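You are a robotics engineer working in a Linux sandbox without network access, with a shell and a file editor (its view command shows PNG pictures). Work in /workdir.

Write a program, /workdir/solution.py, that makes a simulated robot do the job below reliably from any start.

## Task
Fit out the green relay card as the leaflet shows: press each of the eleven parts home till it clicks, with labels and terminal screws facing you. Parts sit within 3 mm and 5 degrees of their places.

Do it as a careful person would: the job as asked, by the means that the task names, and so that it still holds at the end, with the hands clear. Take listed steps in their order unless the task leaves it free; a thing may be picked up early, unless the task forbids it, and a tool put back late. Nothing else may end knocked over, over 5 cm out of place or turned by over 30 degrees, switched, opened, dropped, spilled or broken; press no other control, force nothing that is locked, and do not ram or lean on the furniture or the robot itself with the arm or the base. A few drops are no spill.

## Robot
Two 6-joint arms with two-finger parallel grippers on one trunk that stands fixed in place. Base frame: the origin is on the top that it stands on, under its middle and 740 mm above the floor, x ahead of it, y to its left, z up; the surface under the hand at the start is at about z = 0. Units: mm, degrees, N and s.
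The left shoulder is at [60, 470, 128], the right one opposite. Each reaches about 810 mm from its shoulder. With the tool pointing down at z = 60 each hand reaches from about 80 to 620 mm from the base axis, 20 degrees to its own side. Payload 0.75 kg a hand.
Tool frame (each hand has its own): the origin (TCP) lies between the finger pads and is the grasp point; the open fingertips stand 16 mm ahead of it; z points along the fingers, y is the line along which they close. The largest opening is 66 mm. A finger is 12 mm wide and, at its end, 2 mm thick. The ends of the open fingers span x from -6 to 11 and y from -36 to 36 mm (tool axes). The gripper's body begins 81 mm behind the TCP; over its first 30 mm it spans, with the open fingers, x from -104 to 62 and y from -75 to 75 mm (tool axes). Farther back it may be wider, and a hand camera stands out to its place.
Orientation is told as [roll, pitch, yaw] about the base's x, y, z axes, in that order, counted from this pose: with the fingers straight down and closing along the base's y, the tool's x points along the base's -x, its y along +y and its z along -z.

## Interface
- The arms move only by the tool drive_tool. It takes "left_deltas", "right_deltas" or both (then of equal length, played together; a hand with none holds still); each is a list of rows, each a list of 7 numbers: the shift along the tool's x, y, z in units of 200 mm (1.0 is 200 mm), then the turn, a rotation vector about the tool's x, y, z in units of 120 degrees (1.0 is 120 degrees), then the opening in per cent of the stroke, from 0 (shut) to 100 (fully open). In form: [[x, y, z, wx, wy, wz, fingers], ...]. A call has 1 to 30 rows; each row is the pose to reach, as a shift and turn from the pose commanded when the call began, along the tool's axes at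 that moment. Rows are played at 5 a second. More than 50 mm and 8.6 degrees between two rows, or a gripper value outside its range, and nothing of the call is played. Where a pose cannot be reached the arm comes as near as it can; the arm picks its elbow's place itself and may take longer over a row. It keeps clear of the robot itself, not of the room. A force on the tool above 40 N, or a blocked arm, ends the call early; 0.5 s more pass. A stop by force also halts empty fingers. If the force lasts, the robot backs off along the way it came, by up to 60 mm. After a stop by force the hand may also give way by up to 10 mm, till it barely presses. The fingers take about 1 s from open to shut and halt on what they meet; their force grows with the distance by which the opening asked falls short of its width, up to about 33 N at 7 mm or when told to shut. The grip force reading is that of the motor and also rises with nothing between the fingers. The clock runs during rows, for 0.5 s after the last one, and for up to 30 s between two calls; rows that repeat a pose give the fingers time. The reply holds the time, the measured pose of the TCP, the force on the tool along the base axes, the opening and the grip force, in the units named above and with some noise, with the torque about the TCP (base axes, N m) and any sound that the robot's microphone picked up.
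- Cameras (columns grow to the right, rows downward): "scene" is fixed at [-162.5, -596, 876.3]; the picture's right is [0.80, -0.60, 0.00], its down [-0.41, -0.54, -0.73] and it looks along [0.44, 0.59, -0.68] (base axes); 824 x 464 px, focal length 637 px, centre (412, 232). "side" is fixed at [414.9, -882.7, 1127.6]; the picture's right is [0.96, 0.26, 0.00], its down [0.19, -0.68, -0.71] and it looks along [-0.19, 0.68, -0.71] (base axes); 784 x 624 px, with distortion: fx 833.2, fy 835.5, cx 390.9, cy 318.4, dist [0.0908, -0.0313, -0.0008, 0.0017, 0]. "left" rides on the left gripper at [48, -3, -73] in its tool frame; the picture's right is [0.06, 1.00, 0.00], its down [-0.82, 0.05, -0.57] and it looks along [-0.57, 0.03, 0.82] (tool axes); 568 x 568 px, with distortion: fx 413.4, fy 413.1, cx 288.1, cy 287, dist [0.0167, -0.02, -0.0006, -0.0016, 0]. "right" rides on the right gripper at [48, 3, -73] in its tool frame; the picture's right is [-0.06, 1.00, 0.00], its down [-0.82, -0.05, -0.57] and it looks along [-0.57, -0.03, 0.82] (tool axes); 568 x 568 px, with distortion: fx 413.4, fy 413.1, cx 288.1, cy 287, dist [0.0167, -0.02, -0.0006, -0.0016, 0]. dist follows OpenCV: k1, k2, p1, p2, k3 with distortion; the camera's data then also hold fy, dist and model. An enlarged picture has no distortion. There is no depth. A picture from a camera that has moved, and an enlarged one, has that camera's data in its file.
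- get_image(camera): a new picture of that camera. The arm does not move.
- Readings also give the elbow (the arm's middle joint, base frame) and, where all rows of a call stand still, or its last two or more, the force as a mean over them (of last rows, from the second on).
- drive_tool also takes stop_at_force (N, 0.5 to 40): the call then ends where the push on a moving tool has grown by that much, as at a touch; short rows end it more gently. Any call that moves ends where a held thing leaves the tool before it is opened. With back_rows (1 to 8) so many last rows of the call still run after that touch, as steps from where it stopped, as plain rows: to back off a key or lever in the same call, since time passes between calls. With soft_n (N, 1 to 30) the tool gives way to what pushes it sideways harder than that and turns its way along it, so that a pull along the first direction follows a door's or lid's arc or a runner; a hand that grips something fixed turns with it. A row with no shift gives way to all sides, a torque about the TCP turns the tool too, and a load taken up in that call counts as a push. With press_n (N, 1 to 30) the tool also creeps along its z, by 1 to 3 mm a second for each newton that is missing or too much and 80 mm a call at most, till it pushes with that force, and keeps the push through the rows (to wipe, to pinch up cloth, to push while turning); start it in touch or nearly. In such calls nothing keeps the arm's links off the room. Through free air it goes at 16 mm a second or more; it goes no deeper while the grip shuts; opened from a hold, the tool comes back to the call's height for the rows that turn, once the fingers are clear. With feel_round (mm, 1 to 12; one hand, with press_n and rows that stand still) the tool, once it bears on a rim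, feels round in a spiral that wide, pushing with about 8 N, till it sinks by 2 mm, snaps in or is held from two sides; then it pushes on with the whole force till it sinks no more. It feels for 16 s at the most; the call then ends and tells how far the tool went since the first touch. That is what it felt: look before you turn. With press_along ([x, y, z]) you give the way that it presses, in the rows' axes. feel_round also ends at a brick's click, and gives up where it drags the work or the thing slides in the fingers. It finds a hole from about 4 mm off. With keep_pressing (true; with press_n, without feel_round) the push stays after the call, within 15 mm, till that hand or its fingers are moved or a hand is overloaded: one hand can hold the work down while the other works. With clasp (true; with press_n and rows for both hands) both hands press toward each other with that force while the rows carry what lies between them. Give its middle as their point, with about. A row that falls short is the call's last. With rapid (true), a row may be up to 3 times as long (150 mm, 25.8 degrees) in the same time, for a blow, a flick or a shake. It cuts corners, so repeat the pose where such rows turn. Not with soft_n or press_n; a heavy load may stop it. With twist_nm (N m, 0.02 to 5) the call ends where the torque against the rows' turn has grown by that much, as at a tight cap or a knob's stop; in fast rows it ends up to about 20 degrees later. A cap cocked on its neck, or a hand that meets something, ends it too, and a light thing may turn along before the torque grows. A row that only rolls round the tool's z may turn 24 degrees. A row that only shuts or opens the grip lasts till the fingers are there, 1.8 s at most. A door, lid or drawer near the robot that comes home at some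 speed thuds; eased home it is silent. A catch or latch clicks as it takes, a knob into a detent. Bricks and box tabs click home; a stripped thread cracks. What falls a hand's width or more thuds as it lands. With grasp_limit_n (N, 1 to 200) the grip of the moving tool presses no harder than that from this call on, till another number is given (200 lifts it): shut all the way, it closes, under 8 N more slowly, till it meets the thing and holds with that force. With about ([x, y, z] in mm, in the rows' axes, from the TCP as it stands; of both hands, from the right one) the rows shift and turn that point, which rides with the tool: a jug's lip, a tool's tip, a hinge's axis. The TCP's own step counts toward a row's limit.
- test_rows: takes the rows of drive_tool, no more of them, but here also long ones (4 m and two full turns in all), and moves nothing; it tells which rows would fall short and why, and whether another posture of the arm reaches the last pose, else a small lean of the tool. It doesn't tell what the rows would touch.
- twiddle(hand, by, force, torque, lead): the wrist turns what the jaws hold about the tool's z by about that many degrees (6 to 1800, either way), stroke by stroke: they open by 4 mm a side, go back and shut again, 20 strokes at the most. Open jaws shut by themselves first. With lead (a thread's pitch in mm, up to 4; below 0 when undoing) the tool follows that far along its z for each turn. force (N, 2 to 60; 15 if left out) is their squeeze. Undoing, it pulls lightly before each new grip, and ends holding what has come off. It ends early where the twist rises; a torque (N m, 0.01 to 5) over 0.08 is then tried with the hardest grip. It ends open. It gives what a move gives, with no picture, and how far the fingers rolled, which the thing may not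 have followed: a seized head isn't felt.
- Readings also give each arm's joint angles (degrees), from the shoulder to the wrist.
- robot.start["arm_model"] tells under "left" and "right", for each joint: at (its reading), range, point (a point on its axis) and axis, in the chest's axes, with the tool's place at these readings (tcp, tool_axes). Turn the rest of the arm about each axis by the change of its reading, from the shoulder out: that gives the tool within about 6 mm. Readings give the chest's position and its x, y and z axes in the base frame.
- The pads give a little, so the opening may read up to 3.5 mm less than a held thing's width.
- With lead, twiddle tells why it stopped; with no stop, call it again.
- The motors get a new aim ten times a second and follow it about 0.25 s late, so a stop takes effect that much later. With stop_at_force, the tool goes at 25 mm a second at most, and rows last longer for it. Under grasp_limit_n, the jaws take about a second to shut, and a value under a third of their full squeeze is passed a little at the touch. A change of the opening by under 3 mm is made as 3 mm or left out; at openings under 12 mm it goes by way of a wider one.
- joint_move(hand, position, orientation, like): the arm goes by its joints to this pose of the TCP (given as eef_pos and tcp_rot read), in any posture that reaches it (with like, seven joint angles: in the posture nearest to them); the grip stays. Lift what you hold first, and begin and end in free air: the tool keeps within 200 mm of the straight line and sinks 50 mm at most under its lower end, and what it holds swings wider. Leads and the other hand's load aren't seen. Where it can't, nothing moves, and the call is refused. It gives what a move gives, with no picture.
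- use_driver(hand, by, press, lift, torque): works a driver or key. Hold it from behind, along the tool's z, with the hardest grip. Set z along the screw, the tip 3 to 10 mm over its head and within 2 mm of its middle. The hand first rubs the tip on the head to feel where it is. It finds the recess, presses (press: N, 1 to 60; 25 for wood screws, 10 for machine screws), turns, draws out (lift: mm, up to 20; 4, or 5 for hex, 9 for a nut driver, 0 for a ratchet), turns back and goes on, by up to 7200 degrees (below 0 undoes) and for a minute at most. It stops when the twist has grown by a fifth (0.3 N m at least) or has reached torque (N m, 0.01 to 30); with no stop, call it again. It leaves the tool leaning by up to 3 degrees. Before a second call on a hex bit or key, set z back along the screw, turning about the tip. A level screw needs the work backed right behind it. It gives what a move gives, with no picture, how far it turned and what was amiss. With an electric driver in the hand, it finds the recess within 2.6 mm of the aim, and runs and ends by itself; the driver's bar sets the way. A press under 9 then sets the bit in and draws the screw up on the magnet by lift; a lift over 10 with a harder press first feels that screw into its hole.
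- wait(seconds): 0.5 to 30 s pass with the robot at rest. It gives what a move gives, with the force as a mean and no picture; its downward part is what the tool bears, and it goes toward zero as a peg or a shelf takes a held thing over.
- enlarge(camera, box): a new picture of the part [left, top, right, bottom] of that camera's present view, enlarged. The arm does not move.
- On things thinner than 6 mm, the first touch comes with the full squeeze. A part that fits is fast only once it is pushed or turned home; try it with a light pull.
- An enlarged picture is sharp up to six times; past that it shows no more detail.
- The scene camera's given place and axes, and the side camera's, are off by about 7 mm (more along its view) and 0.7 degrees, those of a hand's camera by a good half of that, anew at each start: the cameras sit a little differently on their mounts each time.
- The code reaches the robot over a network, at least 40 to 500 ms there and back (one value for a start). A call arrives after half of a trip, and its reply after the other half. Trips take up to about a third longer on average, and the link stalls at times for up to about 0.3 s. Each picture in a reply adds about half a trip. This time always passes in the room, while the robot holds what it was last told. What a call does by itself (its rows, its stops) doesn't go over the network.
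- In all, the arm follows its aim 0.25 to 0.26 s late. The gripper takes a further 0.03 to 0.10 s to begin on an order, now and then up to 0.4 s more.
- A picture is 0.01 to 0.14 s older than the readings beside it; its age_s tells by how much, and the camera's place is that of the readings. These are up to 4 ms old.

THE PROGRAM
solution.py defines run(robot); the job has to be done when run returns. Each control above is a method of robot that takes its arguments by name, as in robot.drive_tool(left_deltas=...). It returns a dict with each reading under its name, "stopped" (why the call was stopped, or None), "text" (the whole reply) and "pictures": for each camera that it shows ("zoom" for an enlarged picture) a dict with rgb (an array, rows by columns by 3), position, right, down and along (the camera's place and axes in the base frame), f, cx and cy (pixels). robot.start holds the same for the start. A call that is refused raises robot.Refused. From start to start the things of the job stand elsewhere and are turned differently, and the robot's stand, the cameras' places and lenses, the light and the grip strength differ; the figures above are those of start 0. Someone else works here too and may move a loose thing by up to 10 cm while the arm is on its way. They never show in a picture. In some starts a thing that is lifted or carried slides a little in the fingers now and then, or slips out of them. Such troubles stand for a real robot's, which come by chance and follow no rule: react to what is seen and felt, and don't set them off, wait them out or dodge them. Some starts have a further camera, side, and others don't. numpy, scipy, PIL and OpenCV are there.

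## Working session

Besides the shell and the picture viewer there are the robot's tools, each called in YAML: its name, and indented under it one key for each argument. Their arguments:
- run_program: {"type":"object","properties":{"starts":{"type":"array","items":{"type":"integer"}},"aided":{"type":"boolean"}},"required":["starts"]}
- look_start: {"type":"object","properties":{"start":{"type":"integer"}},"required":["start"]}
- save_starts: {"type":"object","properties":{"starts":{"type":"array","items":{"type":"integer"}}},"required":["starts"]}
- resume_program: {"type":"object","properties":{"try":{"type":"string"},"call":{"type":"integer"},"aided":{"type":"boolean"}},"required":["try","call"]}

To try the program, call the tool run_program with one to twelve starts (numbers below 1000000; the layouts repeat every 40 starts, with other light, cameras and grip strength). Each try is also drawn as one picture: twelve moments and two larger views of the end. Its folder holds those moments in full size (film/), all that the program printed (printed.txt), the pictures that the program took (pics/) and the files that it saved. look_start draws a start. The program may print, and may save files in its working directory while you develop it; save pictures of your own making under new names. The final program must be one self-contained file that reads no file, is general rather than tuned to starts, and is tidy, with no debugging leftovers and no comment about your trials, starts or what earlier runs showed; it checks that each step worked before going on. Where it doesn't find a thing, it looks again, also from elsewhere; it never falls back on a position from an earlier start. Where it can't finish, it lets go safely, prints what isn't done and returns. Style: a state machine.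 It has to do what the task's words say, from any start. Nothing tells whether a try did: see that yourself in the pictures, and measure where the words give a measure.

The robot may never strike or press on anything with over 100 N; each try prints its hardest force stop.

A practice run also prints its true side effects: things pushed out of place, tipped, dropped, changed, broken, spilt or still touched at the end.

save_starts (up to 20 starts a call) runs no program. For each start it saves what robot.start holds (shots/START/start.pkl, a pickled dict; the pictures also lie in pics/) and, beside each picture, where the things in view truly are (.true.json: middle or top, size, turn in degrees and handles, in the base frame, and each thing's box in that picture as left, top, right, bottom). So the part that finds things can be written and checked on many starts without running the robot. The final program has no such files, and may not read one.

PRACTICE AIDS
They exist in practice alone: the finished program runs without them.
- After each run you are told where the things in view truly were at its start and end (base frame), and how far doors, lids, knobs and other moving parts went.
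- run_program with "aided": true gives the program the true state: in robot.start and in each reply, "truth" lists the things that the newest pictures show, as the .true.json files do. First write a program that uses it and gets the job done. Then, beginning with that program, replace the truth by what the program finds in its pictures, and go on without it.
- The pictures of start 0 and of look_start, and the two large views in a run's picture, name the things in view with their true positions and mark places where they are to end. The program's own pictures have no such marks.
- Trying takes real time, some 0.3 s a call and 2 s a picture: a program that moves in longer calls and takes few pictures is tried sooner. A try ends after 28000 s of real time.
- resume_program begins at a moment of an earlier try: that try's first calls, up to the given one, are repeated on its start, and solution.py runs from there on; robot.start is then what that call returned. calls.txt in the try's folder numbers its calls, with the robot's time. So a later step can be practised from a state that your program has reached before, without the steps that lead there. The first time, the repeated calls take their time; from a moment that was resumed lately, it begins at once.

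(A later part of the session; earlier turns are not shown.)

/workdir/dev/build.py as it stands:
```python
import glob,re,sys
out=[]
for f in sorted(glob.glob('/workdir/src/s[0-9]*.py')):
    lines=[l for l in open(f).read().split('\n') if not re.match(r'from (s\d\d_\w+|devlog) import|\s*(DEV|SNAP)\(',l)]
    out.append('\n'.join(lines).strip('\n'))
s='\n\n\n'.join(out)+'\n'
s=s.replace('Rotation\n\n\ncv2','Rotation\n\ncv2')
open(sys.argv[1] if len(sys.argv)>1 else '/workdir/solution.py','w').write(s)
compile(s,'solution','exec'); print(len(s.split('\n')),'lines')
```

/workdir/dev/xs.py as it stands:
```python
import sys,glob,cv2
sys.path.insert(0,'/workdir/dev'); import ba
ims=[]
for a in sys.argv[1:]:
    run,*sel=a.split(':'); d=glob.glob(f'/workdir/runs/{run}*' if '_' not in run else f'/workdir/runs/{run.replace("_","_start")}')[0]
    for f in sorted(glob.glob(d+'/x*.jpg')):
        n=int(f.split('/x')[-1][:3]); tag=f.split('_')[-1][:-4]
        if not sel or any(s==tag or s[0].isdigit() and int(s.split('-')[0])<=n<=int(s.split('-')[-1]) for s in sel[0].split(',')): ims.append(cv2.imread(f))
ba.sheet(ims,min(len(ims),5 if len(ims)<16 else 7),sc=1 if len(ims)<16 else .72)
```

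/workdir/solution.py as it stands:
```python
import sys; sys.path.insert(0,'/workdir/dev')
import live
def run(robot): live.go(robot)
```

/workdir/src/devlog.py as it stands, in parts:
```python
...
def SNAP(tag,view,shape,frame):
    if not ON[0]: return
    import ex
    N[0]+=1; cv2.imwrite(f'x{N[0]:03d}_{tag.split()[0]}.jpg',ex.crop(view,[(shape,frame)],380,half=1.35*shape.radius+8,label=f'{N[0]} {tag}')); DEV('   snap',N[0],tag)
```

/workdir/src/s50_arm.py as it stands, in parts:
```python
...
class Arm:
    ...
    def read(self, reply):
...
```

run_program:
  starts: [200,204,206,210,211,212,214,220]

```text
start 200: the program ran to its end; ended at 763 s after 452 calls; force stops 0; side effects: none; picture: runs/038_start200/film.png
truly, at the start (base frame, mm): plug-in relay middle [412.0, 376.0, 21.0], turned -79.0 degrees; plug-in relay middle [170.0, 252.0, 21.0], turned 99.0 degrees; plug-in relay middle [200.0, 390.0, 21.0], turned -32.0 degrees; timer module middle [345.0, 341.0, 24.0], turned 84.0 degrees; processor module middle [376.0, 270.0, 11.0], turned 11.0 degrees; orange terminal block middle [366.0, -32.0, 12.0], turned -176.0 degrees; green terminal block middle [141.0, -98.0, 8.0], turned -123.0 degrees; grey terminal block middle [242.0, -202.0, 12.0], turned -157.0 degrees; red fuse middle [122.0, -1.0, 3.0], turned 149.0 degrees; beige fuse middle [167.0, -162.0, 3.0], turned -67.0 degrees; fuse cover middle [377.0, 117.0, 16.0], turned 30.0 degrees; clogged element middle [390.0, -440.0, 18.0], turned 90.0 degrees; leaflet middle [541.0, -560.0, 133.0], turned -90.0 degrees; scrap tray middle [280.0, -365.0, 15.0], turned -90.0 degrees; parts holder middle [310.0, -135.0, 7.0], turned -90.0 degrees
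truly, at the end (base frame, mm): plug-in relay middle [310.0, -17.0, 41.0], turned -90.0 degrees; plug-in relay middle [310.0, 99.0, 41.0], turned -90.0 degrees; plug-in relay middle [310.0, 157.0, 41.0], turned -90.0 degrees; timer module middle [310.0, 41.0, 44.0], turned -90.0 degrees; processor module middle [252.0, 15.0, 27.0], turned -90.0 degrees; orange terminal block middle [189.0, 155.0, 31.0], turned -90.0 degrees; green terminal block middle [189.0, 90.0, 31.0], turned -90.0 degrees; grey terminal block middle [189.0, 5.0, 31.0], turned -90.0 degrees; red fuse middle [252.0, 145.0, 31.0], turned -90.0 degrees; beige fuse middle [252.0, 119.0, 31.0], turned 90.0 degrees; fuse cover middle [252.0, 132.0, 32.0], turned 90.0 degrees; clogged element middle [390.0, -440.0, 18.0], turned 90.0 degrees; scrap tray middle [280.0, -365.0, 15.0], turned -90.0 degrees; leaflet middle [541.0, -560.0, 133.0], turned -90.0 degrees; parts holder middle [310.0, -135.0, 7.0], turned -90.0 degrees
All eleven parts are home.

start 204: the program ran to its end; ended at 901 s after 484 calls; force stops 0; side effects: none; picture: runs/038_start204/film.png
truly, at the start (base frame, mm): plug-in relay middle [135.0, 112.0, 21.0], turned 176.0 degrees; plug-in relay middle [198.0, 282.0, 21.0], turned -74.0 degrees; plug-in relay middle [384.0, 388.0, 21.0], turned -166.0 degrees; timer module middle [399.0, 332.0, 24.0], turned -153.0 degrees; processor module middle [464.0, 105.0, 11.0], turned -88.0 degrees; orange terminal block middle [415.0, 1.0, 12.0], turned 112.0 degrees; green terminal block middle [224.0, -166.0, 8.0], turned -21.0 degrees; grey terminal block middle [74.0, -61.0, 12.0], turned 70.0 degrees; red fuse middle [410.0, 154.0, 3.0], turned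 11.0 degrees; beige fuse middle [342.0, -187.0, 3.0], turned 129.0 degrees; fuse cover middle [412.0, -215.0, 16.0], turned -158.0 degrees; parts holder middle [360.0, -85.0, 7.0], turned -90.0 degrees; scrap tray middle [330.0, -315.0, 15.0], turned -90.0 degrees; leaflet middle [591.0, 120.0, 133.0], turned -90.0 degrees; clogged element middle [440.0, -390.0, 18.0], turned 90.0 degrees
truly, at the end (base frame, mm): plug-in relay middle [360.0, 207.0, 41.0], turned -90.0 degrees; plug-in relay middle [360.0, 149.0, 41.0], turned -90.0 degrees; plug-in relay middle [360.0, 33.0, 41.0], turned -90.0 degrees; timer module middle [360.0, 91.0, 44.0], turned -90.0 degrees; processor module middle [302.0, 65.0, 27.0], turned -90.0 degrees; orange terminal block middle [239.0, 205.0, 31.0], turned -90.0 degrees; green terminal block middle [239.0, 140.0, 31.0], turned -90.0 degrees; grey terminal block middle [239.0, 55.0, 31.0], turned -90.0 degrees; red fuse middle [302.0, 195.0, 32.0], turned -90.0 degrees; beige fuse middle [302.0, 169.0, 32.0], turned -90.0 degrees; fuse cover middle [302.0, 182.0, 32.0], turned 90.0 degrees; clogged element middle [440.0, -390.0, 18.0], turned 90.0 degrees; scrap tray middle [330.0, -315.0, 15.0], turned -90.0 degrees; leaflet middle [591.0, -510.0, 133.0], turned -90.0 degrees
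orange terminal block: the fingers did not get down beside it
All eleven parts are home.

start 206: the program ran to its end; ended at 856 s after 498 calls; force stops 0; side effects: none; picture: runs/038_start206/film.png
truly, at the start (base frame, mm): plug-in relay middle [138.0, 268.0, 21.0], turned 91.0 degrees; plug-in relay middle [321.0, 279.0, 21.0], turned 93.0 degrees; plug-in relay middle [388.0, 57.0, 21.0], turned -178.0 degrees; timer module middle [67.0, 293.0, 24.0], turned 54.0 degrees; processor module middle [390.0, 289.0, 11.0], turned -105.0 degrees; orange terminal block middle [436.0, -259.0, 12.0], turned -4.0 degrees; green terminal block middle [224.0, -85.0, 8.0], turned 72.0 degrees; grey terminal block middle [141.0, -180.0, 12.0], turned -47.0 degrees; red fuse middle [398.0, -80.0, 3.0], turned -161.0 degrees; beige fuse middle [181.0, -133.0, 3.0], turned 98.0 degrees; fuse cover middle [146.0, -239.0, 16.0], turned -170.0 degrees; parts holder middle [310.0, -135.0, 7.0], turned -90.0 degrees; leaflet middle [536.0, 50.0, 133.0], turned -89.0 degrees; scrap tray middle [280.0, -365.0, 15.0], turned -90.0 degrees; clogged element middle [390.0, -440.0, 18.0], turned 90.0 degrees
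truly, at the end (base frame, mm): plug-in relay middle [310.0, 157.0, 41.0], turned -90.0 degrees; plug-in relay middle [310.0, 99.0, 41.0], turned -90.0 degrees; plug-in relay middle [310.0, -17.0, 41.0], turned -90.0 degrees; timer module middle [310.0, 41.0, 44.0], turned -90.0 degrees; processor module middle [252.0, 15.0, 27.0], turned -90.0 degrees; orange terminal block middle [189.0, 155.0, 31.0], turned -90.0 degrees; green terminal block middle [189.0, 90.0, 31.0], turned -90.0 degrees; grey terminal block middle [189.0, 5.0, 31.0], turned -90.0 degrees; red fuse middle [252.0, 145.0, 31.0], turned -90.0 degrees; beige fuse middle [252.0, 119.0, 31.0], turned 90.0 degrees; fuse cover middle [252.0, 132.0, 32.0], turned -90.0 degrees; clogged element middle [390.0, -440.0, 18.0], turned 90.0 degrees; scrap tray middle [280.0, -365.0, 15.0], turned -90.0 degrees; leaflet middle [541.0, -560.0, 133.0], turned -90.0 degrees; parts holder middle [310.0, -135.0, 7.0], turned -90.0 degrees
timer module: the hand was stopped on its way: stopped in row 8 (left hand): the held thing left the tool; the commanded pose is now the measured one
green terminal block: it no longer lies as it did
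All eleven parts are home.

start 210: the program ran to its end; ended at 1081 s after 535 calls; force stops 0; side effects: none; picture: runs/038_start210/film.png
truly, at the start (base frame, mm): plug-in relay middle [119.0, 253.0, 21.0], turned 53.0 degrees; plug-in relay middle [236.0, 429.0, 21.0], turned 105.0 degrees; plug-in relay middle [412.0, 247.0, 21.0], turned 85.0 degrees; timer module middle [312.0, 342.0, 24.0], turned 127.0 degrees; processor module middle [430.0, 369.0, 11.0], turned -64.0 degrees; orange terminal block middle [112.0, -45.0, 12.0], turned 8.0 degrees; green terminal block middle [375.0, -192.0, 8.0], turned -99.0 degrees; grey terminal block middle [193.0, -78.0, 12.0], turned 156.0 degrees; red fuse middle [314.0, -178.0, 3.0], turned 179.0 degrees; beige fuse middle [258.0, -36.0, 3.0], turned 56.0 degrees; fuse cover middle [133.0, 39.0, 16.0], turned 72.0 degrees; parts holder middle [360.0, -85.0, 7.0], turned -90.0 degrees; leaflet middle [593.0, 156.0, 133.0], turned -88.0 degrees; scrap tray middle [330.0, -315.0, 15.0], turned -90.0 degrees
truly, at the end (base frame, mm): plug-in relay middle [360.0, 207.0, 41.0], turned -90.0 degrees; plug-in relay middle [360.0, 149.0, 41.0], turned -90.0 degrees; plug-in relay middle [360.0, 33.0, 41.0], turned -90.0 degrees; timer module middle [360.0, 91.0, 44.0], turned -90.0 degrees; processor module middle [302.0, 65.0, 27.0], turned -90.0 degrees; orange terminal block middle [239.0, 205.0, 31.0], turned -90.0 degrees; green terminal block middle [239.0, 140.0, 31.0], turned -90.0 degrees; grey terminal block middle [239.0, 55.0, 31.0], turned -90.0 degrees; red fuse middle [302.0, 195.0, 31.0], turned 90.0 degrees; beige fuse middle [302.0, 169.0, 31.0], turned 90.0 degrees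; fuse cover middle [302.0, 182.0, 32.0], turned 90.0 degrees; scrap tray middle [330.0, -315.0, 15.0], turned -90.0 degrees; clogged element middle [440.0, -390.0, 18.0], turned 90.0 degrees; leaflet middle [591.0, -510.0, 133.0], turned -90.0 degrees
beige fuse: it no longer lies as it did
beige fuse: it is not where it was thought to be
All eleven parts are home.

start 211: the program ran to its end; ended at 867 s after 541 calls; force stops 0; side effects: none; picture: runs/038_start211/film.png
truly, at the start (base frame, mm): plug-in relay middle [227.0, 275.0, 21.0], turned -117.0 degrees; plug-in relay middle [272.0, 383.0, 21.0], turned 146.0 degrees; plug-in relay middle [399.0, 237.0, 21.0], turned 13.0 degrees; timer module middle [118.0, 276.0, 24.0], turned -77.0 degrees; processor module middle [436.0, 395.0, 11.0], turned -23.0 degrees; orange terminal block middle [106.0, -74.0, 12.0], turned 23.0 degrees; green terminal block middle [220.0, -289.0, 8.0], turned 80.0 degrees; grey terminal block middle [337.0, -215.0, 12.0], turned 13.0 degrees; red fuse middle [346.0, 229.0, 3.0], turned 141.0 degrees; beige fuse middle [375.0, 179.0, 3.0], turned 98.0 degrees; fuse cover middle [139.0, -230.0, 16.0], turned 118.0 degrees; parts holder middle [310.0, -135.0, 7.0], turned -90.0 degrees; leaflet middle [541.0, 70.0, 133.0], turned -90.0 degrees; scrap tray middle [280.0, -365.0, 15.0], turned -90.0 degrees
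truly, at the end (base frame, mm): plug-in relay middle [310.0, 99.0, 41.0], turned -90.0 degrees; plug-in relay middle [310.0, 157.0, 41.0], turned -90.0 degrees; plug-in relay middle [310.0, -17.0, 41.0], turned -90.0 degrees; timer module middle [310.0, 41.0, 44.0], turned -90.0 degrees; processor module middle [252.0, 15.0, 27.0], turned -90.0 degrees; orange terminal block middle [189.0, 155.0, 31.0], turned -90.0 degrees; green terminal block middle [189.0, 90.0, 31.0], turned -90.0 degrees; grey terminal block middle [189.0, 5.0, 31.0], turned -90.0 degrees; red fuse middle [252.0, 145.0, 31.0], turned 90.0 degrees; beige fuse middle [252.0, 119.0, 31.0], turned 90.0 degrees; fuse cover middle [252.0, 132.0, 32.0], turned 90.0 degrees; clogged element middle [390.0, -440.0, 18.0], turned 90.0 degrees; scrap tray middle [280.0, -365.0, 15.0], turned -90.0 degrees; leaflet middle [541.0, -560.0, 133.0], turned -90.0 degrees; parts holder middle [310.0, -135.0, 7.0], turned -90.0 degrees
processor module: it no longer lies as it did
processor module: it is not where it was thought to be
green terminal block: the hand was stopped on its way: stopped in row 9 (right hand): the held thing left the tool; the commanded pose is now the measured one
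All eleven parts are home.

start 212: the program ran to its end; ended at 791 s after 464 calls; force stops 0; side effects: none; picture: runs/038_start212/film.png
truly, at the start (base frame, mm): plug-in relay middle [282.0, 276.0, 21.0], turned -123.0 degrees; plug-in relay middle [120.0, 316.0, 21.0], turned -31.0 degrees; plug-in relay middle [167.0, 193.0, 21.0], turned -155.0 degrees; timer module middle [355.0, 284.0, 24.0], turned 129.0 degrees; processor module middle [367.0, 511.0, 11.0], turned 67.0 degrees; orange terminal block middle [155.0, -54.0, 12.0], turned -98.0 degrees; green terminal block middle [198.0, -85.0, 8.0], turned 18.0 degrees; grey terminal block middle [107.0, -59.0, 12.0], turned 67.0 degrees; red fuse middle [179.0, 42.0, 3.0], turned -11.0 degrees; beige fuse middle [367.0, -27.0, 3.0], turned 139.0 degrees; fuse cover middle [125.0, 73.0, 16.0], turned -61.0 degrees; clogged element middle [440.0, -390.0, 18.0], turned 90.0 degrees; leaflet middle [591.0, -510.0, 133.0], turned -90.0 degrees; scrap tray middle [330.0, -315.0, 15.0], turned -90.0 degrees; leaflet middle [540.0, 213.0, 133.0], turned -86.0 degrees; parts holder middle [360.0, -85.0, 7.0], turned -90.0 degrees
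truly, at the end (base frame, mm): plug-in relay middle [360.0, 33.0, 41.0], turned -90.0 degrees; plug-in relay middle [360.0, 149.0, 41.0], turned -90.0 degrees; plug-in relay middle [360.0, 207.0, 41.0], turned -90.0 degrees; timer module middle [360.0, 91.0, 44.0], turned -90.0 degrees; processor module middle [302.0, 65.0, 27.0], turned -90.0 degrees; orange terminal block middle [239.0, 205.0, 31.0], turned -90.0 degrees; green terminal block middle [239.0, 140.0, 31.0], turned -90.0 degrees; grey terminal block middle [239.0, 55.0, 31.0], turned -90.0 degrees; red fuse middle [302.0, 195.0, 31.0], turned -90.0 degrees; beige fuse middle [302.0, 169.0, 31.0], turned 90.0 degrees; fuse cover middle [302.0, 182.0, 32.0], turned -90.0 degrees; scrap tray middle [330.0, -315.0, 15.0], turned -90.0 degrees; clogged element middle [440.0, -390.0, 18.0], turned 90.0 degrees; leaflet middle [591.0, -510.0, 133.0], turned -90.0 degrees; leaflet middle [540.0, 213.0, 133.0], turned -86.0 degrees
All eleven parts are home.

start 214: the program ran to its end; ended at 810 s after 482 calls; force stops 0; side effects: none; picture: runs/038_start214/film.png
truly, at the start (base frame, mm): plug-in relay middle [398.0, 81.0, 21.0], turned -149.0 degrees; plug-in relay middle [341.0, 345.0, 21.0], turned 80.0 degrees; plug-in relay middle [402.0, 278.0, 21.0], turned -74.0 degrees; timer module middle [210.0, 272.0, 24.0], turned -141.0 degrees; processor module middle [221.0, 446.0, 11.0], turned -13.0 degrees; orange terminal block middle [409.0, 157.0, 12.0], turned -119.0 degrees; green terminal block middle [455.0, -139.0, 8.0], turned -37.0 degrees; grey terminal block middle [144.0, -154.0, 12.0], turned -109.0 degrees; red fuse middle [308.0, 289.0, 3.0], turned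 -66.0 degrees; beige fuse middle [117.0, -72.0, 3.0], turned -44.0 degrees; fuse cover middle [110.0, 30.0, 16.0], turned 137.0 degrees; parts holder middle [310.0, -85.0, 7.0], turned -90.0 degrees; leaflet middle [548.0, 163.0, 133.0], turned -91.0 degrees; scrap tray middle [280.0, -315.0, 15.0], turned -90.0 degrees
truly, at the end (base frame, mm): plug-in relay middle [310.0, 207.0, 41.0], turned -90.0 degrees; plug-in relay middle [310.0, 149.0, 41.0], turned -90.0 degrees; plug-in relay middle [310.0, 33.0, 41.0], turned -90.0 degrees; timer module middle [310.0, 91.0, 44.0], turned -90.0 degrees; processor module middle [252.0, 65.0, 27.0], turned -90.0 degrees; orange terminal block middle [189.0, 205.0, 31.0], turned -90.0 degrees; green terminal block middle [189.0, 140.0, 31.0], turned -90.0 degrees; grey terminal block middle [189.0, 55.0, 31.0], turned -90.0 degrees; red fuse middle [252.0, 195.0, 32.0], turned -90.0 degrees; beige fuse middle [252.0, 169.0, 32.0], turned 90.0 degrees; fuse cover middle [252.0, 182.0, 32.0], turned 90.0 degrees; clogged element middle [390.0, -390.0, 18.0], turned 90.0 degrees; scrap tray middle [280.0, -315.0, 15.0], turned -90.0 degrees; leaflet middle [541.0, -510.0, 133.0], turned -90.0 degrees; leaflet middle [548.0, 163.0, 133.0], turned -91.0 degrees
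All eleven parts are home.

start 220: the program ran to its end; ended at 725 s after 455 calls; force stops 0; side effects: none; picture: runs/038_start220/film.png
truly, at the start (base frame, mm): plug-in relay middle [159.0, 242.0, 21.0], turned 111.0 degrees; plug-in relay middle [326.0, 291.0, 21.0], turned -91.0 degrees; plug-in relay middle [224.0, 211.0, 21.0], turned 3.0 degrees; timer module middle [394.0, 356.0, 24.0], turned -163.0 degrees; processor module middle [189.0, 366.0, 11.0], turned 48.0 degrees; orange terminal block middle [354.0, -186.0, 12.0], turned 166.0 degrees; green terminal block middle [395.0, 22.0, 8.0], turned 118.0 degrees; grey terminal block middle [428.0, -227.0, 12.0], turned -33.0 degrees; red fuse middle [315.0, -70.0, 3.0], turned 56.0 degrees; beige fuse middle [182.0, -72.0, 3.0], turned -57.0 degrees; fuse cover middle [166.0, -139.0, 16.0], turned -72.0 degrees; clogged element middle [390.0, -440.0, 18.0], turned 90.0 degrees; leaflet middle [541.0, -560.0, 133.0], turned -90.0 degrees; scrap tray middle [280.0, -365.0, 15.0], turned -90.0 degrees; parts holder middle [310.0, -135.0, 7.0], turned -90.0 degrees; leaflet middle [532.0, 58.0, 133.0], turned -90.0 degrees
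truly, at the end (base frame, mm): plug-in relay middle [310.0, -17.0, 41.0], turned -90.0 degrees; plug-in relay middle [310.0, 157.0, 41.0], turned -90.0 degrees; plug-in relay middle [310.0, 99.0, 41.0], turned -90.0 degrees; timer module middle [310.0, 41.0, 44.0], turned -90.0 degrees; processor module middle [252.0, 15.0, 27.0], turned -90.0 degrees; orange terminal block middle [189.0, 155.0, 31.0], turned -90.0 degrees; green terminal block middle [189.0, 90.0, 31.0], turned -90.0 degrees; grey terminal block middle [189.0, 5.0, 31.0], turned -90.0 degrees; red fuse middle [252.0, 145.0, 32.0], turned -90.0 degrees; beige fuse middle [252.0, 119.0, 31.0], turned 91.0 degrees; fuse cover middle [252.0, 132.0, 32.0], turned -90.0 degrees; clogged element middle [390.0, -440.0, 18.0], turned 90.0 degrees; scrap tray middle [280.0, -365.0, 15.0], turned -90.0 degrees; leaflet middle [541.0, -560.0, 133.0], turned -90.0 degrees; parts holder middle [310.0, -135.0, 7.0], turned -90.0 degrees
All eleven parts are home.
```

```bash
cd /workdir; python dev/build.py; cat > dev/unused.py <<'E'
import ast,collections,re,sys
src=open('/workdir/solution.py').read(); t=ast.parse(src)
loads=collections.Counter(); stores=collections.defaultdict(list)
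for n in ast.walk(t):
    if isinstance(n,ast.Name): (loads.update([n.id]) if isinstance(n.ctx,ast.Load) else stores[n.id].append(n.lineno))
    elif isinstance(n,ast.Attribute): (loads.update([n.attr]) if isinstance(n.ctx,ast.Load) else stores[n.attr].append(n.lineno))
    elif isinstance(n,(ast.FunctionDef,ast.ClassDef)): stores[n.name].append(n.lineno)
    elif isinstance(n,ast.alias): stores[n.asname or n.name].append(n.lineno)
print('never read:',[(k,v[0]) for k,v in stores.items() if not loads[k] and not k.startswith('_')])
for f in ast.walk(t):
    if isinstance(f,ast.FunctionDef):
        L={n.id for n in ast.walk(f) if isinstance(n,ast.Name) and isinstance(n.ctx,ast.Load)}
        S={n.id for n in ast.walk(f) if isinstance(n,ast.Name) and isinstance(n.ctx,ast.Store)}|{a.arg for a in f.args.args}
        u=S-L-{'_','self'}
        if u: print('unused local',f.name,u)
top=collections.Counter(n.name for n in t.body if isinstance(n,(ast.FunctionDef,ast.ClassDef))); print('dups',[k for k,v in top.items() if v>1])
calls=collections.defaultdict(list)
for n in ast.walk(t):
    if isinstance(n,ast.Call): calls[getattr(n.func,'id',None) or getattr(n.func,'attr',None)].append(n)
for f in ast.walk(t):
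    if isinstance(f,ast.FunctionDef) and f.args.defaults:
        names=[a.arg for a in f.args.args if a.arg!='self']
        for a in names[-len(f.args.defaults):]:
            i=names.index(a)
            if not any(len(c.args)>i or any(isinstance(x,ast.Starred) for x in c.args) or any(k.arg==a for k in c.keywords) for c in calls[f.name]): print('default never overridden',f.name,a)
print('long',collections.Counter((len(l)//10*10) for l in src.split('\n') if len(l)>120))
print(re.findall(r'.*(?:DEV|SNAP|open\(|pickle|devlog).*',src))
E
python dev/unused.py; cat src/s10_shape.py src/s25_hand.py
```

```text
2501 lines
never read: [('run', 2497), ('choose', 2374), ('press', 2432), ('release', 2451), ('verify', 2457), ('press_again', 2464), ('recover', 2469), ('finish', 2486)]
unused local set_down {'bench'}
dups []
default never overridden tool_axes pitch
default never overridden __init__ rounding
default never overridden __init__ drawn
default never overridden __init__ lines
default never overridden __init__ balance
default never overridden surface count
default never overridden blocks without
default never overridden look border
long Counter({120: 16, 130: 2})
[]
from s00_head import *


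# ---------------------------------------------------------------- shapes

PALETTE = {
    'board': (40, 115, 62), 'frame': (160, 165, 185), 'socket': (120, 126, 134),
    'black': (30, 31, 38), 'white': (200, 205, 220), 'steel': (115, 122, 138),
    'blue': (25, 60, 150), 'yellow': (190, 165, 35), 'orange': (200, 100, 30),
    'green': (48, 150, 70), 'grey': (125, 130, 145), 'red': (190, 32, 38),
    'beige': (205, 170, 100), 'copper': (125, 62, 32), 'lamp': (95, 165, 65),
    'inner': (40, 72, 48), 'glass': (80, 90, 100),
}
COLOUR = {name: index for index, name in enumerate(PALETTE)}
UNKNOWN = len(PALETTE)


class Solid:
    """A convex body, made of polygons (rings) that are stacked on each other."""

    def __init__(self, rings, colour, rounding=0.0, drawn=True):
        self.rings, self.colour, self.rounding, self.drawn = np.array(rings, float), colour, rounding, drawn

    def moved(self, frame):
        return Solid(apply(frame, self.rings), self.colour, self.rounding, self.drawn)

    def faces(self):
        """Outward normals of the sides (level, corner), the bottom and the top."""
        rings, ahead = self.rings, np.roll(self.rings, -1, 1)
        middle = rings.mean((0, 1))
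        sides = unit(np.cross(ahead[1:] - rings[:-1], rings[1:] - ahead[:-1]))
        sides *= np.sign(dot(sides, rings[:-1] - middle))[..., None]
        caps = unit(np.cross(rings, ahead).sum(1)[[0, -1]])
        caps *= np.sign(dot(caps, rings[[0, -1], 0] - middle))[..., None]
        return sides, caps[0], caps[1]

    def planes(self):
        sides, bottom, top = self.faces()
        normals = np.vstack([sides.reshape(-1, 3), bottom, top])
        return np.c_[normals, (self.rings.reshape(-1, 3) @ normals.T).max(0)]

    def edges(self):
        """Rows of start, end and the normals of the two faces that meet there."""
        sides, bottom, top = self.faces()
        rings, count = self.rings, self.rings.shape[1]
        layers = np.concatenate([np.tile(bottom, (1, count, 1)), sides, np.tile(top, (1, count, 1))])
        around = np.stack([rings, np.roll(rings, -1, 1), layers[:-1], layers[1:]], 2)
        if norm(rings[-1, 0] - rings[0, 0]) < 0.1:
            return np.stack([rings[-1], np.roll(rings[-1], -1, 0), sides[0], layers[-1]], 1)
        upward = np.stack([rings[:-1], rings[1:], sides, np.roll(sides, 1, 1)], 2)
        return np.vstack([around.reshape(-1, 4, 3), upward.reshape(-1, 4, 3)])


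def rectangle(x, y, width, depth, z):
    return [(x + a * width / 2, y + b * depth / 2, z) for a, b in ((-1, -1), (1, -1), (1, 1), (-1, 1))]


def box(x, y, width, depth, low, high, colour, rounding=0.0, bevels=(0, 0), drawn=True):
    """An upright box, with bevels round its bottom and its top."""
    under, over = bevels
    levels = [(low, under)] * bool(under) + [(low + under, 0), (high - over, 0)] + [(high, over)] * bool(over)
    return Solid([rectangle(x, y, width - 2 * cut, depth - 2 * cut, z) for z, cut in levels],
                 colour, rounding, drawn)


def cylinder(x, y, radius, low, high, colour, corners=12):
    angles = np.arange(corners) * 2 * np.pi / corners
    return Solid([np.c_[x + radius * np.cos(angles), y + radius * np.sin(angles), np.full(corners, z)]
                  for z in (low, high)], colour)


def patch(outline, z, colour):
    """A flat mark on a level face."""
    return Solid([[(p[0], p[1], level) for p in outline] for level in (z, z + 0.03)], colour)


def loop(corners, width):
    """Thin bright lines round a polygon."""
    return [(a, b, width) for a, b in zip(corners, corners[1:] + corners[:1])]


class Shape:
    """Solids and thin bright lines, for casting rays and for sampling edges."""

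    def __init__(self, solids, lines=()):
        self.solids, self.lines = list(solids), list(lines)
        planes = [solid.planes() for solid in self.solids]
        most = max(len(p) for p in planes)
        self.planes = np.array([p[np.arange(most) % len(p)] for p in planes])
        corners = [solid.rings.reshape(-1, 3) for solid in self.solids]
        self.corners = np.vstack(corners)
        self.low, self.high = self.corners.min(0), self.corners.max(0)
        self.middle, self.radius = (self.low + self.high) / 2, norm(self.high - self.low) / 2
        self.middles = np.array([c.mean(0) for c in corners])
        self.radii = np.array([norm(c - c.mean(0)).max() for c in corners])
        self.colours = np.array([COLOUR[solid.colour] for solid in self.solids] + [UNKNOWN])
        self.opaque = self.colours[:-1] != COLOUR['glass']
        self._samples = {}

    def cast(self, eye, rays, grow=0.0, through_glass=True):
        """Distance, solid (-1 for none) and face normal where each ray first hits."""
        toward = self.middles - eye
        near = dot(toward, toward) - (rays @ toward.T) ** 2 < (self.radii + 2 * grow) ** 2
        ray, solid = np.nonzero(near & self.opaque if through_glass else near)
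        normals = self.planes[solid, :, :3]
        slope = np.einsum('nfi,ni->nf', normals, rays[ray]) + 1e-12
        reach = (self.planes[:, :, 3] + grow - self.planes[:, :, :3] @ eye)[solid] / slope
        entries = np.where(slope < 0, reach, -np.inf)
        face, enter = entries.argmax(1), entries.max(1)
        hits = np.flatnonzero((enter < np.where(slope > 0, reach, np.inf).min(1)) & (enter > 0))
        hits = hits[np.argsort(-enter[hits])]
        distance, owner, normal = np.full(len(rays), np.inf), np.full(len(rays), -1), np.zeros((len(rays), 3))
        distance[ray[hits]], owner[ray[hits]], normal[ray[hits]] = enter[hits], solid[hits], normals[hits, face[hits]]
        return distance, owner, normal

    def edge_table(self):
        """All edges: their geometry, and rows of solid, rounding, line width and flatness."""
        geometry, traits = [], []
        for index, solid in enumerate(self.solids):
            if solid.drawn:
                edges = solid.edges()
                geometry.append(edges)
                traits += [(index, solid.rounding, 0, len(edges) == solid.rings.shape[1])] * len(edges)
        for start, end, width in self.lines:
            geometry.append([[start, end, EZ, -EZ]])
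            traits.append((-1, 0, width, False))
        return np.vstack(geometry), np.array(traits, float)

    def edge_samples(self, spacing):
        """Points spread along the edges: edge number, share of its length, geometry, traits."""
        spacing = 2 ** (round(2 * np.log2(spacing)) / 2)
        if spacing not in self._samples:
            geometry, traits = self.edge_table()
            lengths = norm(geometry[:, 1] - geometry[:, 0])
            counts = np.diff(np.r_[0, np.round(np.cumsum(lengths) / spacing)]).astype(int)
            edge = np.repeat(np.arange(len(counts)), counts)
            share = np.concatenate([(np.arange(n) + 0.8) / (n + 0.6) for n in counts])
            self._samples[spacing] = edge, share, geometry[edge], traits[edge]
        return self._samples[spacing]

    def outline(self, eye, up, spacing):
        """The edge points that show from eye, with what lies on either side of them."""
        edge, share, geometry, traits = self.edge_samples(spacing)
        start, end, first, second = geometry.transpose(1, 0, 2)
        points = start + share[:, None] * (end - start)
        rays = unit(points - eye)
        is_line, is_flat = traits[:, 2] > 0, traits[:, 3] > 0
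        first_shows, second_shows = (dot(first, rays) < 0) & ~is_flat, dot(second, rays) < 0
        along = unit(end - start)
        keep = np.flatnonzero((first_shows | second_shows | is_line) & (np.abs(dot(along, rays)) < 0.96))
        points, rays, along, is_line = points[keep], rays[keep], along[keep], is_line[keep]
        owner, rounding, width = traits[keep, :3].T
        crease = (first_shows & second_shows)[keep]
        corner = np.where(is_flat[:, None], first, first + second)[keep]
        outward = unit(np.cross(along, rays))
        outward *= np.where(dot(outward, corner) < 0, -1, 1)[:, None]

        count, depth = len(points), norm(points - eye)
        distance, hit, normal = self.cast(eye, unit(np.vstack([points - 0.12 * outward, points + 0.12 * outward]) - eye))
        inside, outside = self.colours[hit[:count]], self.colours[hit[count:]]
        light = normal @ up
        free = np.minimum(distance[:count], distance[count:]) > depth - 1.0
        if is_line.any() and not self.opaque.all():
            free[is_line] &= self.cast(eye, rays[is_line], 0, False)[0] > depth[is_line] - 4.0
        differs = (inside != outside) | (norm(normal[:count] - normal[count:]) > 0.7)
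        shown = free & (is_line | (hit[:count] == owner) & differs)
        points = points + rounding[:, None] * (np.where(crease[:, None], unit(corner), outward) - corner)
        return Outline(points, along, outward, inside, outside, light[:count], light[count:], width,
                       crease & ~is_line, edge[keep], share[keep]).only(shown)


@dataclass
class Outline:
    """Edge points of a shape as one camera sees them."""
    points: np.ndarray
    along: np.ndarray
    outward: np.ndarray
    inside: np.ndarray
    outside: np.ndarray
    light_inside: np.ndarray
    light_outside: np.ndarray
    width: np.ndarray
    crease: np.ndarray
    edge: np.ndarray
    share: np.ndarray

    def only(self, chosen):
        return Outline(*(values[chosen] for values in vars(self).values()))
from s20_models import *


# ---------------------------------------------------------------- the gripper

TIP = np.array([3.5, 0, 16.5])
FULL_GAP = 66.0
FINGER_SECTIONS = np.array([  # z, the two ends along x, the inner and the outer face
    (TIP[2], -1.5, 8.5, 0, 1.7), (-36, -20.2, 19, 5.1, 25), (-45, -23.5, 28, 5.9, 27),
    (-58, -28, 28, 7.1, 27), (-81, -21, 21, 7.1, 27)])
HAND_BOXES = (  # the ends along x, the half width and the ends along z
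    (-18, 18, 75, -110, -81), (-63, 35, 21, -145, -100), (-115, -63, 22, -145, -94),
    (42, 64, 12, -96, -73), (-35, 35, 28, -235, -145))


def finger_rings(gap, side, sections=FINGER_SECTIONS):
    return np.array([[(x, side * (gap / 2 + y), z) for x, y in ((a, inner), (b, inner), (b, outer), (a, outer))]
                     for z, a, b, inner, outer in sections])


def finger_shape(gap):
    return Shape([Solid(finger_rings(gap, side)[k:k + 2], 'black', drawn=k == 0)
                  for side in (-1, 1) for k in range(3)])


def grid_points(low, high, spacing):
    """Points on the faces of a box."""
    points = np.array(list(itertools.product(*(np.linspace(a, b, 2 + int((b - a) / spacing))
                                               for a, b in zip(low, high)))))
    return points[((points == low) | (points == high)).any(1)]


def balls(points, radius):
    return np.c_[points, np.broadcast_to(radius, len(points))]


BODY_BALLS = balls(np.vstack([grid_points((a, -half, low), (b, half, high), 27)
                              for a, b, half, low, high in HAND_BOXES]), 5)
BODY_CORNERS = BODY_BALLS[ConvexHull(BODY_BALLS[:, :3]).vertices, :3]


def finger_balls(gap):
    """Points on the fingers, each with the room that it needs."""
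    depths = np.array([0, 2, 4.5, 7.5, 11, 15, 20, 26, 33, 42, 52, 62, 75])
    sections = np.array([np.interp(depths, TIP[2] - FINGER_SECTIONS[:, 0], column) for column in FINGER_SECTIONS.T]).T
    rings = np.vstack([finger_rings(gap, side, sections) for side in (-1, 1)])
    points = np.concatenate([rings, (rings[:, ::2] + rings[:, 1::2]) / 2], 1).reshape(-1, 3)
    return balls(points, 0.03 * (TIP[2] - points[:, 2]))


def hand_balls(gap):
    return np.vstack([finger_balls(gap), BODY_BALLS])
```

```bash
cd /workdir; grep -n "\.edge\b\|\.share\b\|self\.view\b" src/*.py; awk 'length>120{print FILENAME": "FNR": "$0}' src/s*.py | grep -v "DEV(\|SNAP("; cd dev; python xs.py 038_220:seat
```

```text
src/s30_vision.py:234:        self.view, self.grain = view, grain
src/s10_shape.py: 159:         distance, hit, normal = self.cast(eye, unit(np.vstack([points - 0.12 * outward, points + 0.12 * outward]) - eye))
src/s30_vision.py: 289:                 suits = np.maximum(0.7 * suits, np.clip((cv2.dilate(strongest, np.ones((5, 5))) - strongest) / 0.5, 0, 0.9))
src/s50_arm.py: 88:         """Where the zone round the arm's foot, which the robot bars by its readings, truly lies for a hand near this pose."""
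src/s50_arm.py: 184:         data = self.robot.enlarge(camera=self.side, box=[int(v) for v in (*corner, *(corner + side))])['pictures']['zoom']
src/s60_motion.py: 58:     drawn_in = [arm.linkage.tool(np.r_[joints[0], home[1:5], joints[5]]) for joints in (first, (first + last) / 2, last)]
src/s66_detect.py: 41:         self.weights = ((self.points[..., :2] > TABLE[0]) & (self.points[..., :2] < TABLE[1])).all(-1).astype(np.float32)
src/s66_detect.py: 78:         return [(value, self.shot, point) for value, point in zip((promise * self.clearness * whole ** 2)[peaks], self.points[peaks])]
src/s66_detect.py: 129:     return rating, fit_shape(views, shape, fits[0].frame, [1.5, 0.8], spacing, prior, start).frame if len(views) == 1 else frame
src/s66_detect.py: 153:     down = min((frame[:3, :3] @ twin[:3, :3] @ rest for rest in kind.rests() for twin in kind.twins), key=lambda way: way[2])
src/s66_detect.py: 186:     for _, shot, point in sorted((hint for lookout in lookouts for hint in lookout.hints(kind)), key=lambda hint: -hint[0]):
src/s75_plan.py: 66:     offsets = np.stack(np.meshgrid(*np.linspace(-np.maximum(0.8 * half, 4), np.maximum(0.8 * half, 4), 11).T), -1).reshape(-1, 2)
src/s75_plan.py: 82:         blocks = [block for block in blocks + blocks_of(kind.shape, frame) if block.distance(frame[None, :3, 3])[0] < 90]
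src/s75_plan.py: 157:             queue += min(extra - hold.cost, 2) / 2 * (np.abs(self.grasps[:, :3, 1:3] - self.grasps[index, :3, 1:3]).max((1, 2)) < 0.2)
src/s80_handle.py: 123:     return min((difference(inv(seat) @ frame @ twin, np.eye(4)) for twin in kind.twins), key=lambda step: norm(step[3:]))
src/s80_handle.py: 171:     """Presses straight down at a point on the tool, harder whenever it sinks no more, till it clicks or slides aside."""
src/s80_handle.py: 190:     arm.move(shift(0, 0, kind.travel + 10 - seat_error(kind, arm.tool @ load.frame, move.target)[2]) @ arm.tool, stride=4)
src/s80_handle.py: 196:     tools = np.array([pose(bench.card[:3, :3] @ tool_axes(yaw * DEG), crown) @ shift(-TIP) for yaw in range(0, 360, 30)])
src/s80_handle.py: 197:     costs = [body_crowding(tools, strain(arm, tools, 0), bench.fixed_blocks(part)) + np.abs(tools[:, :3, 0] @ bench.card[:3, 1])
```

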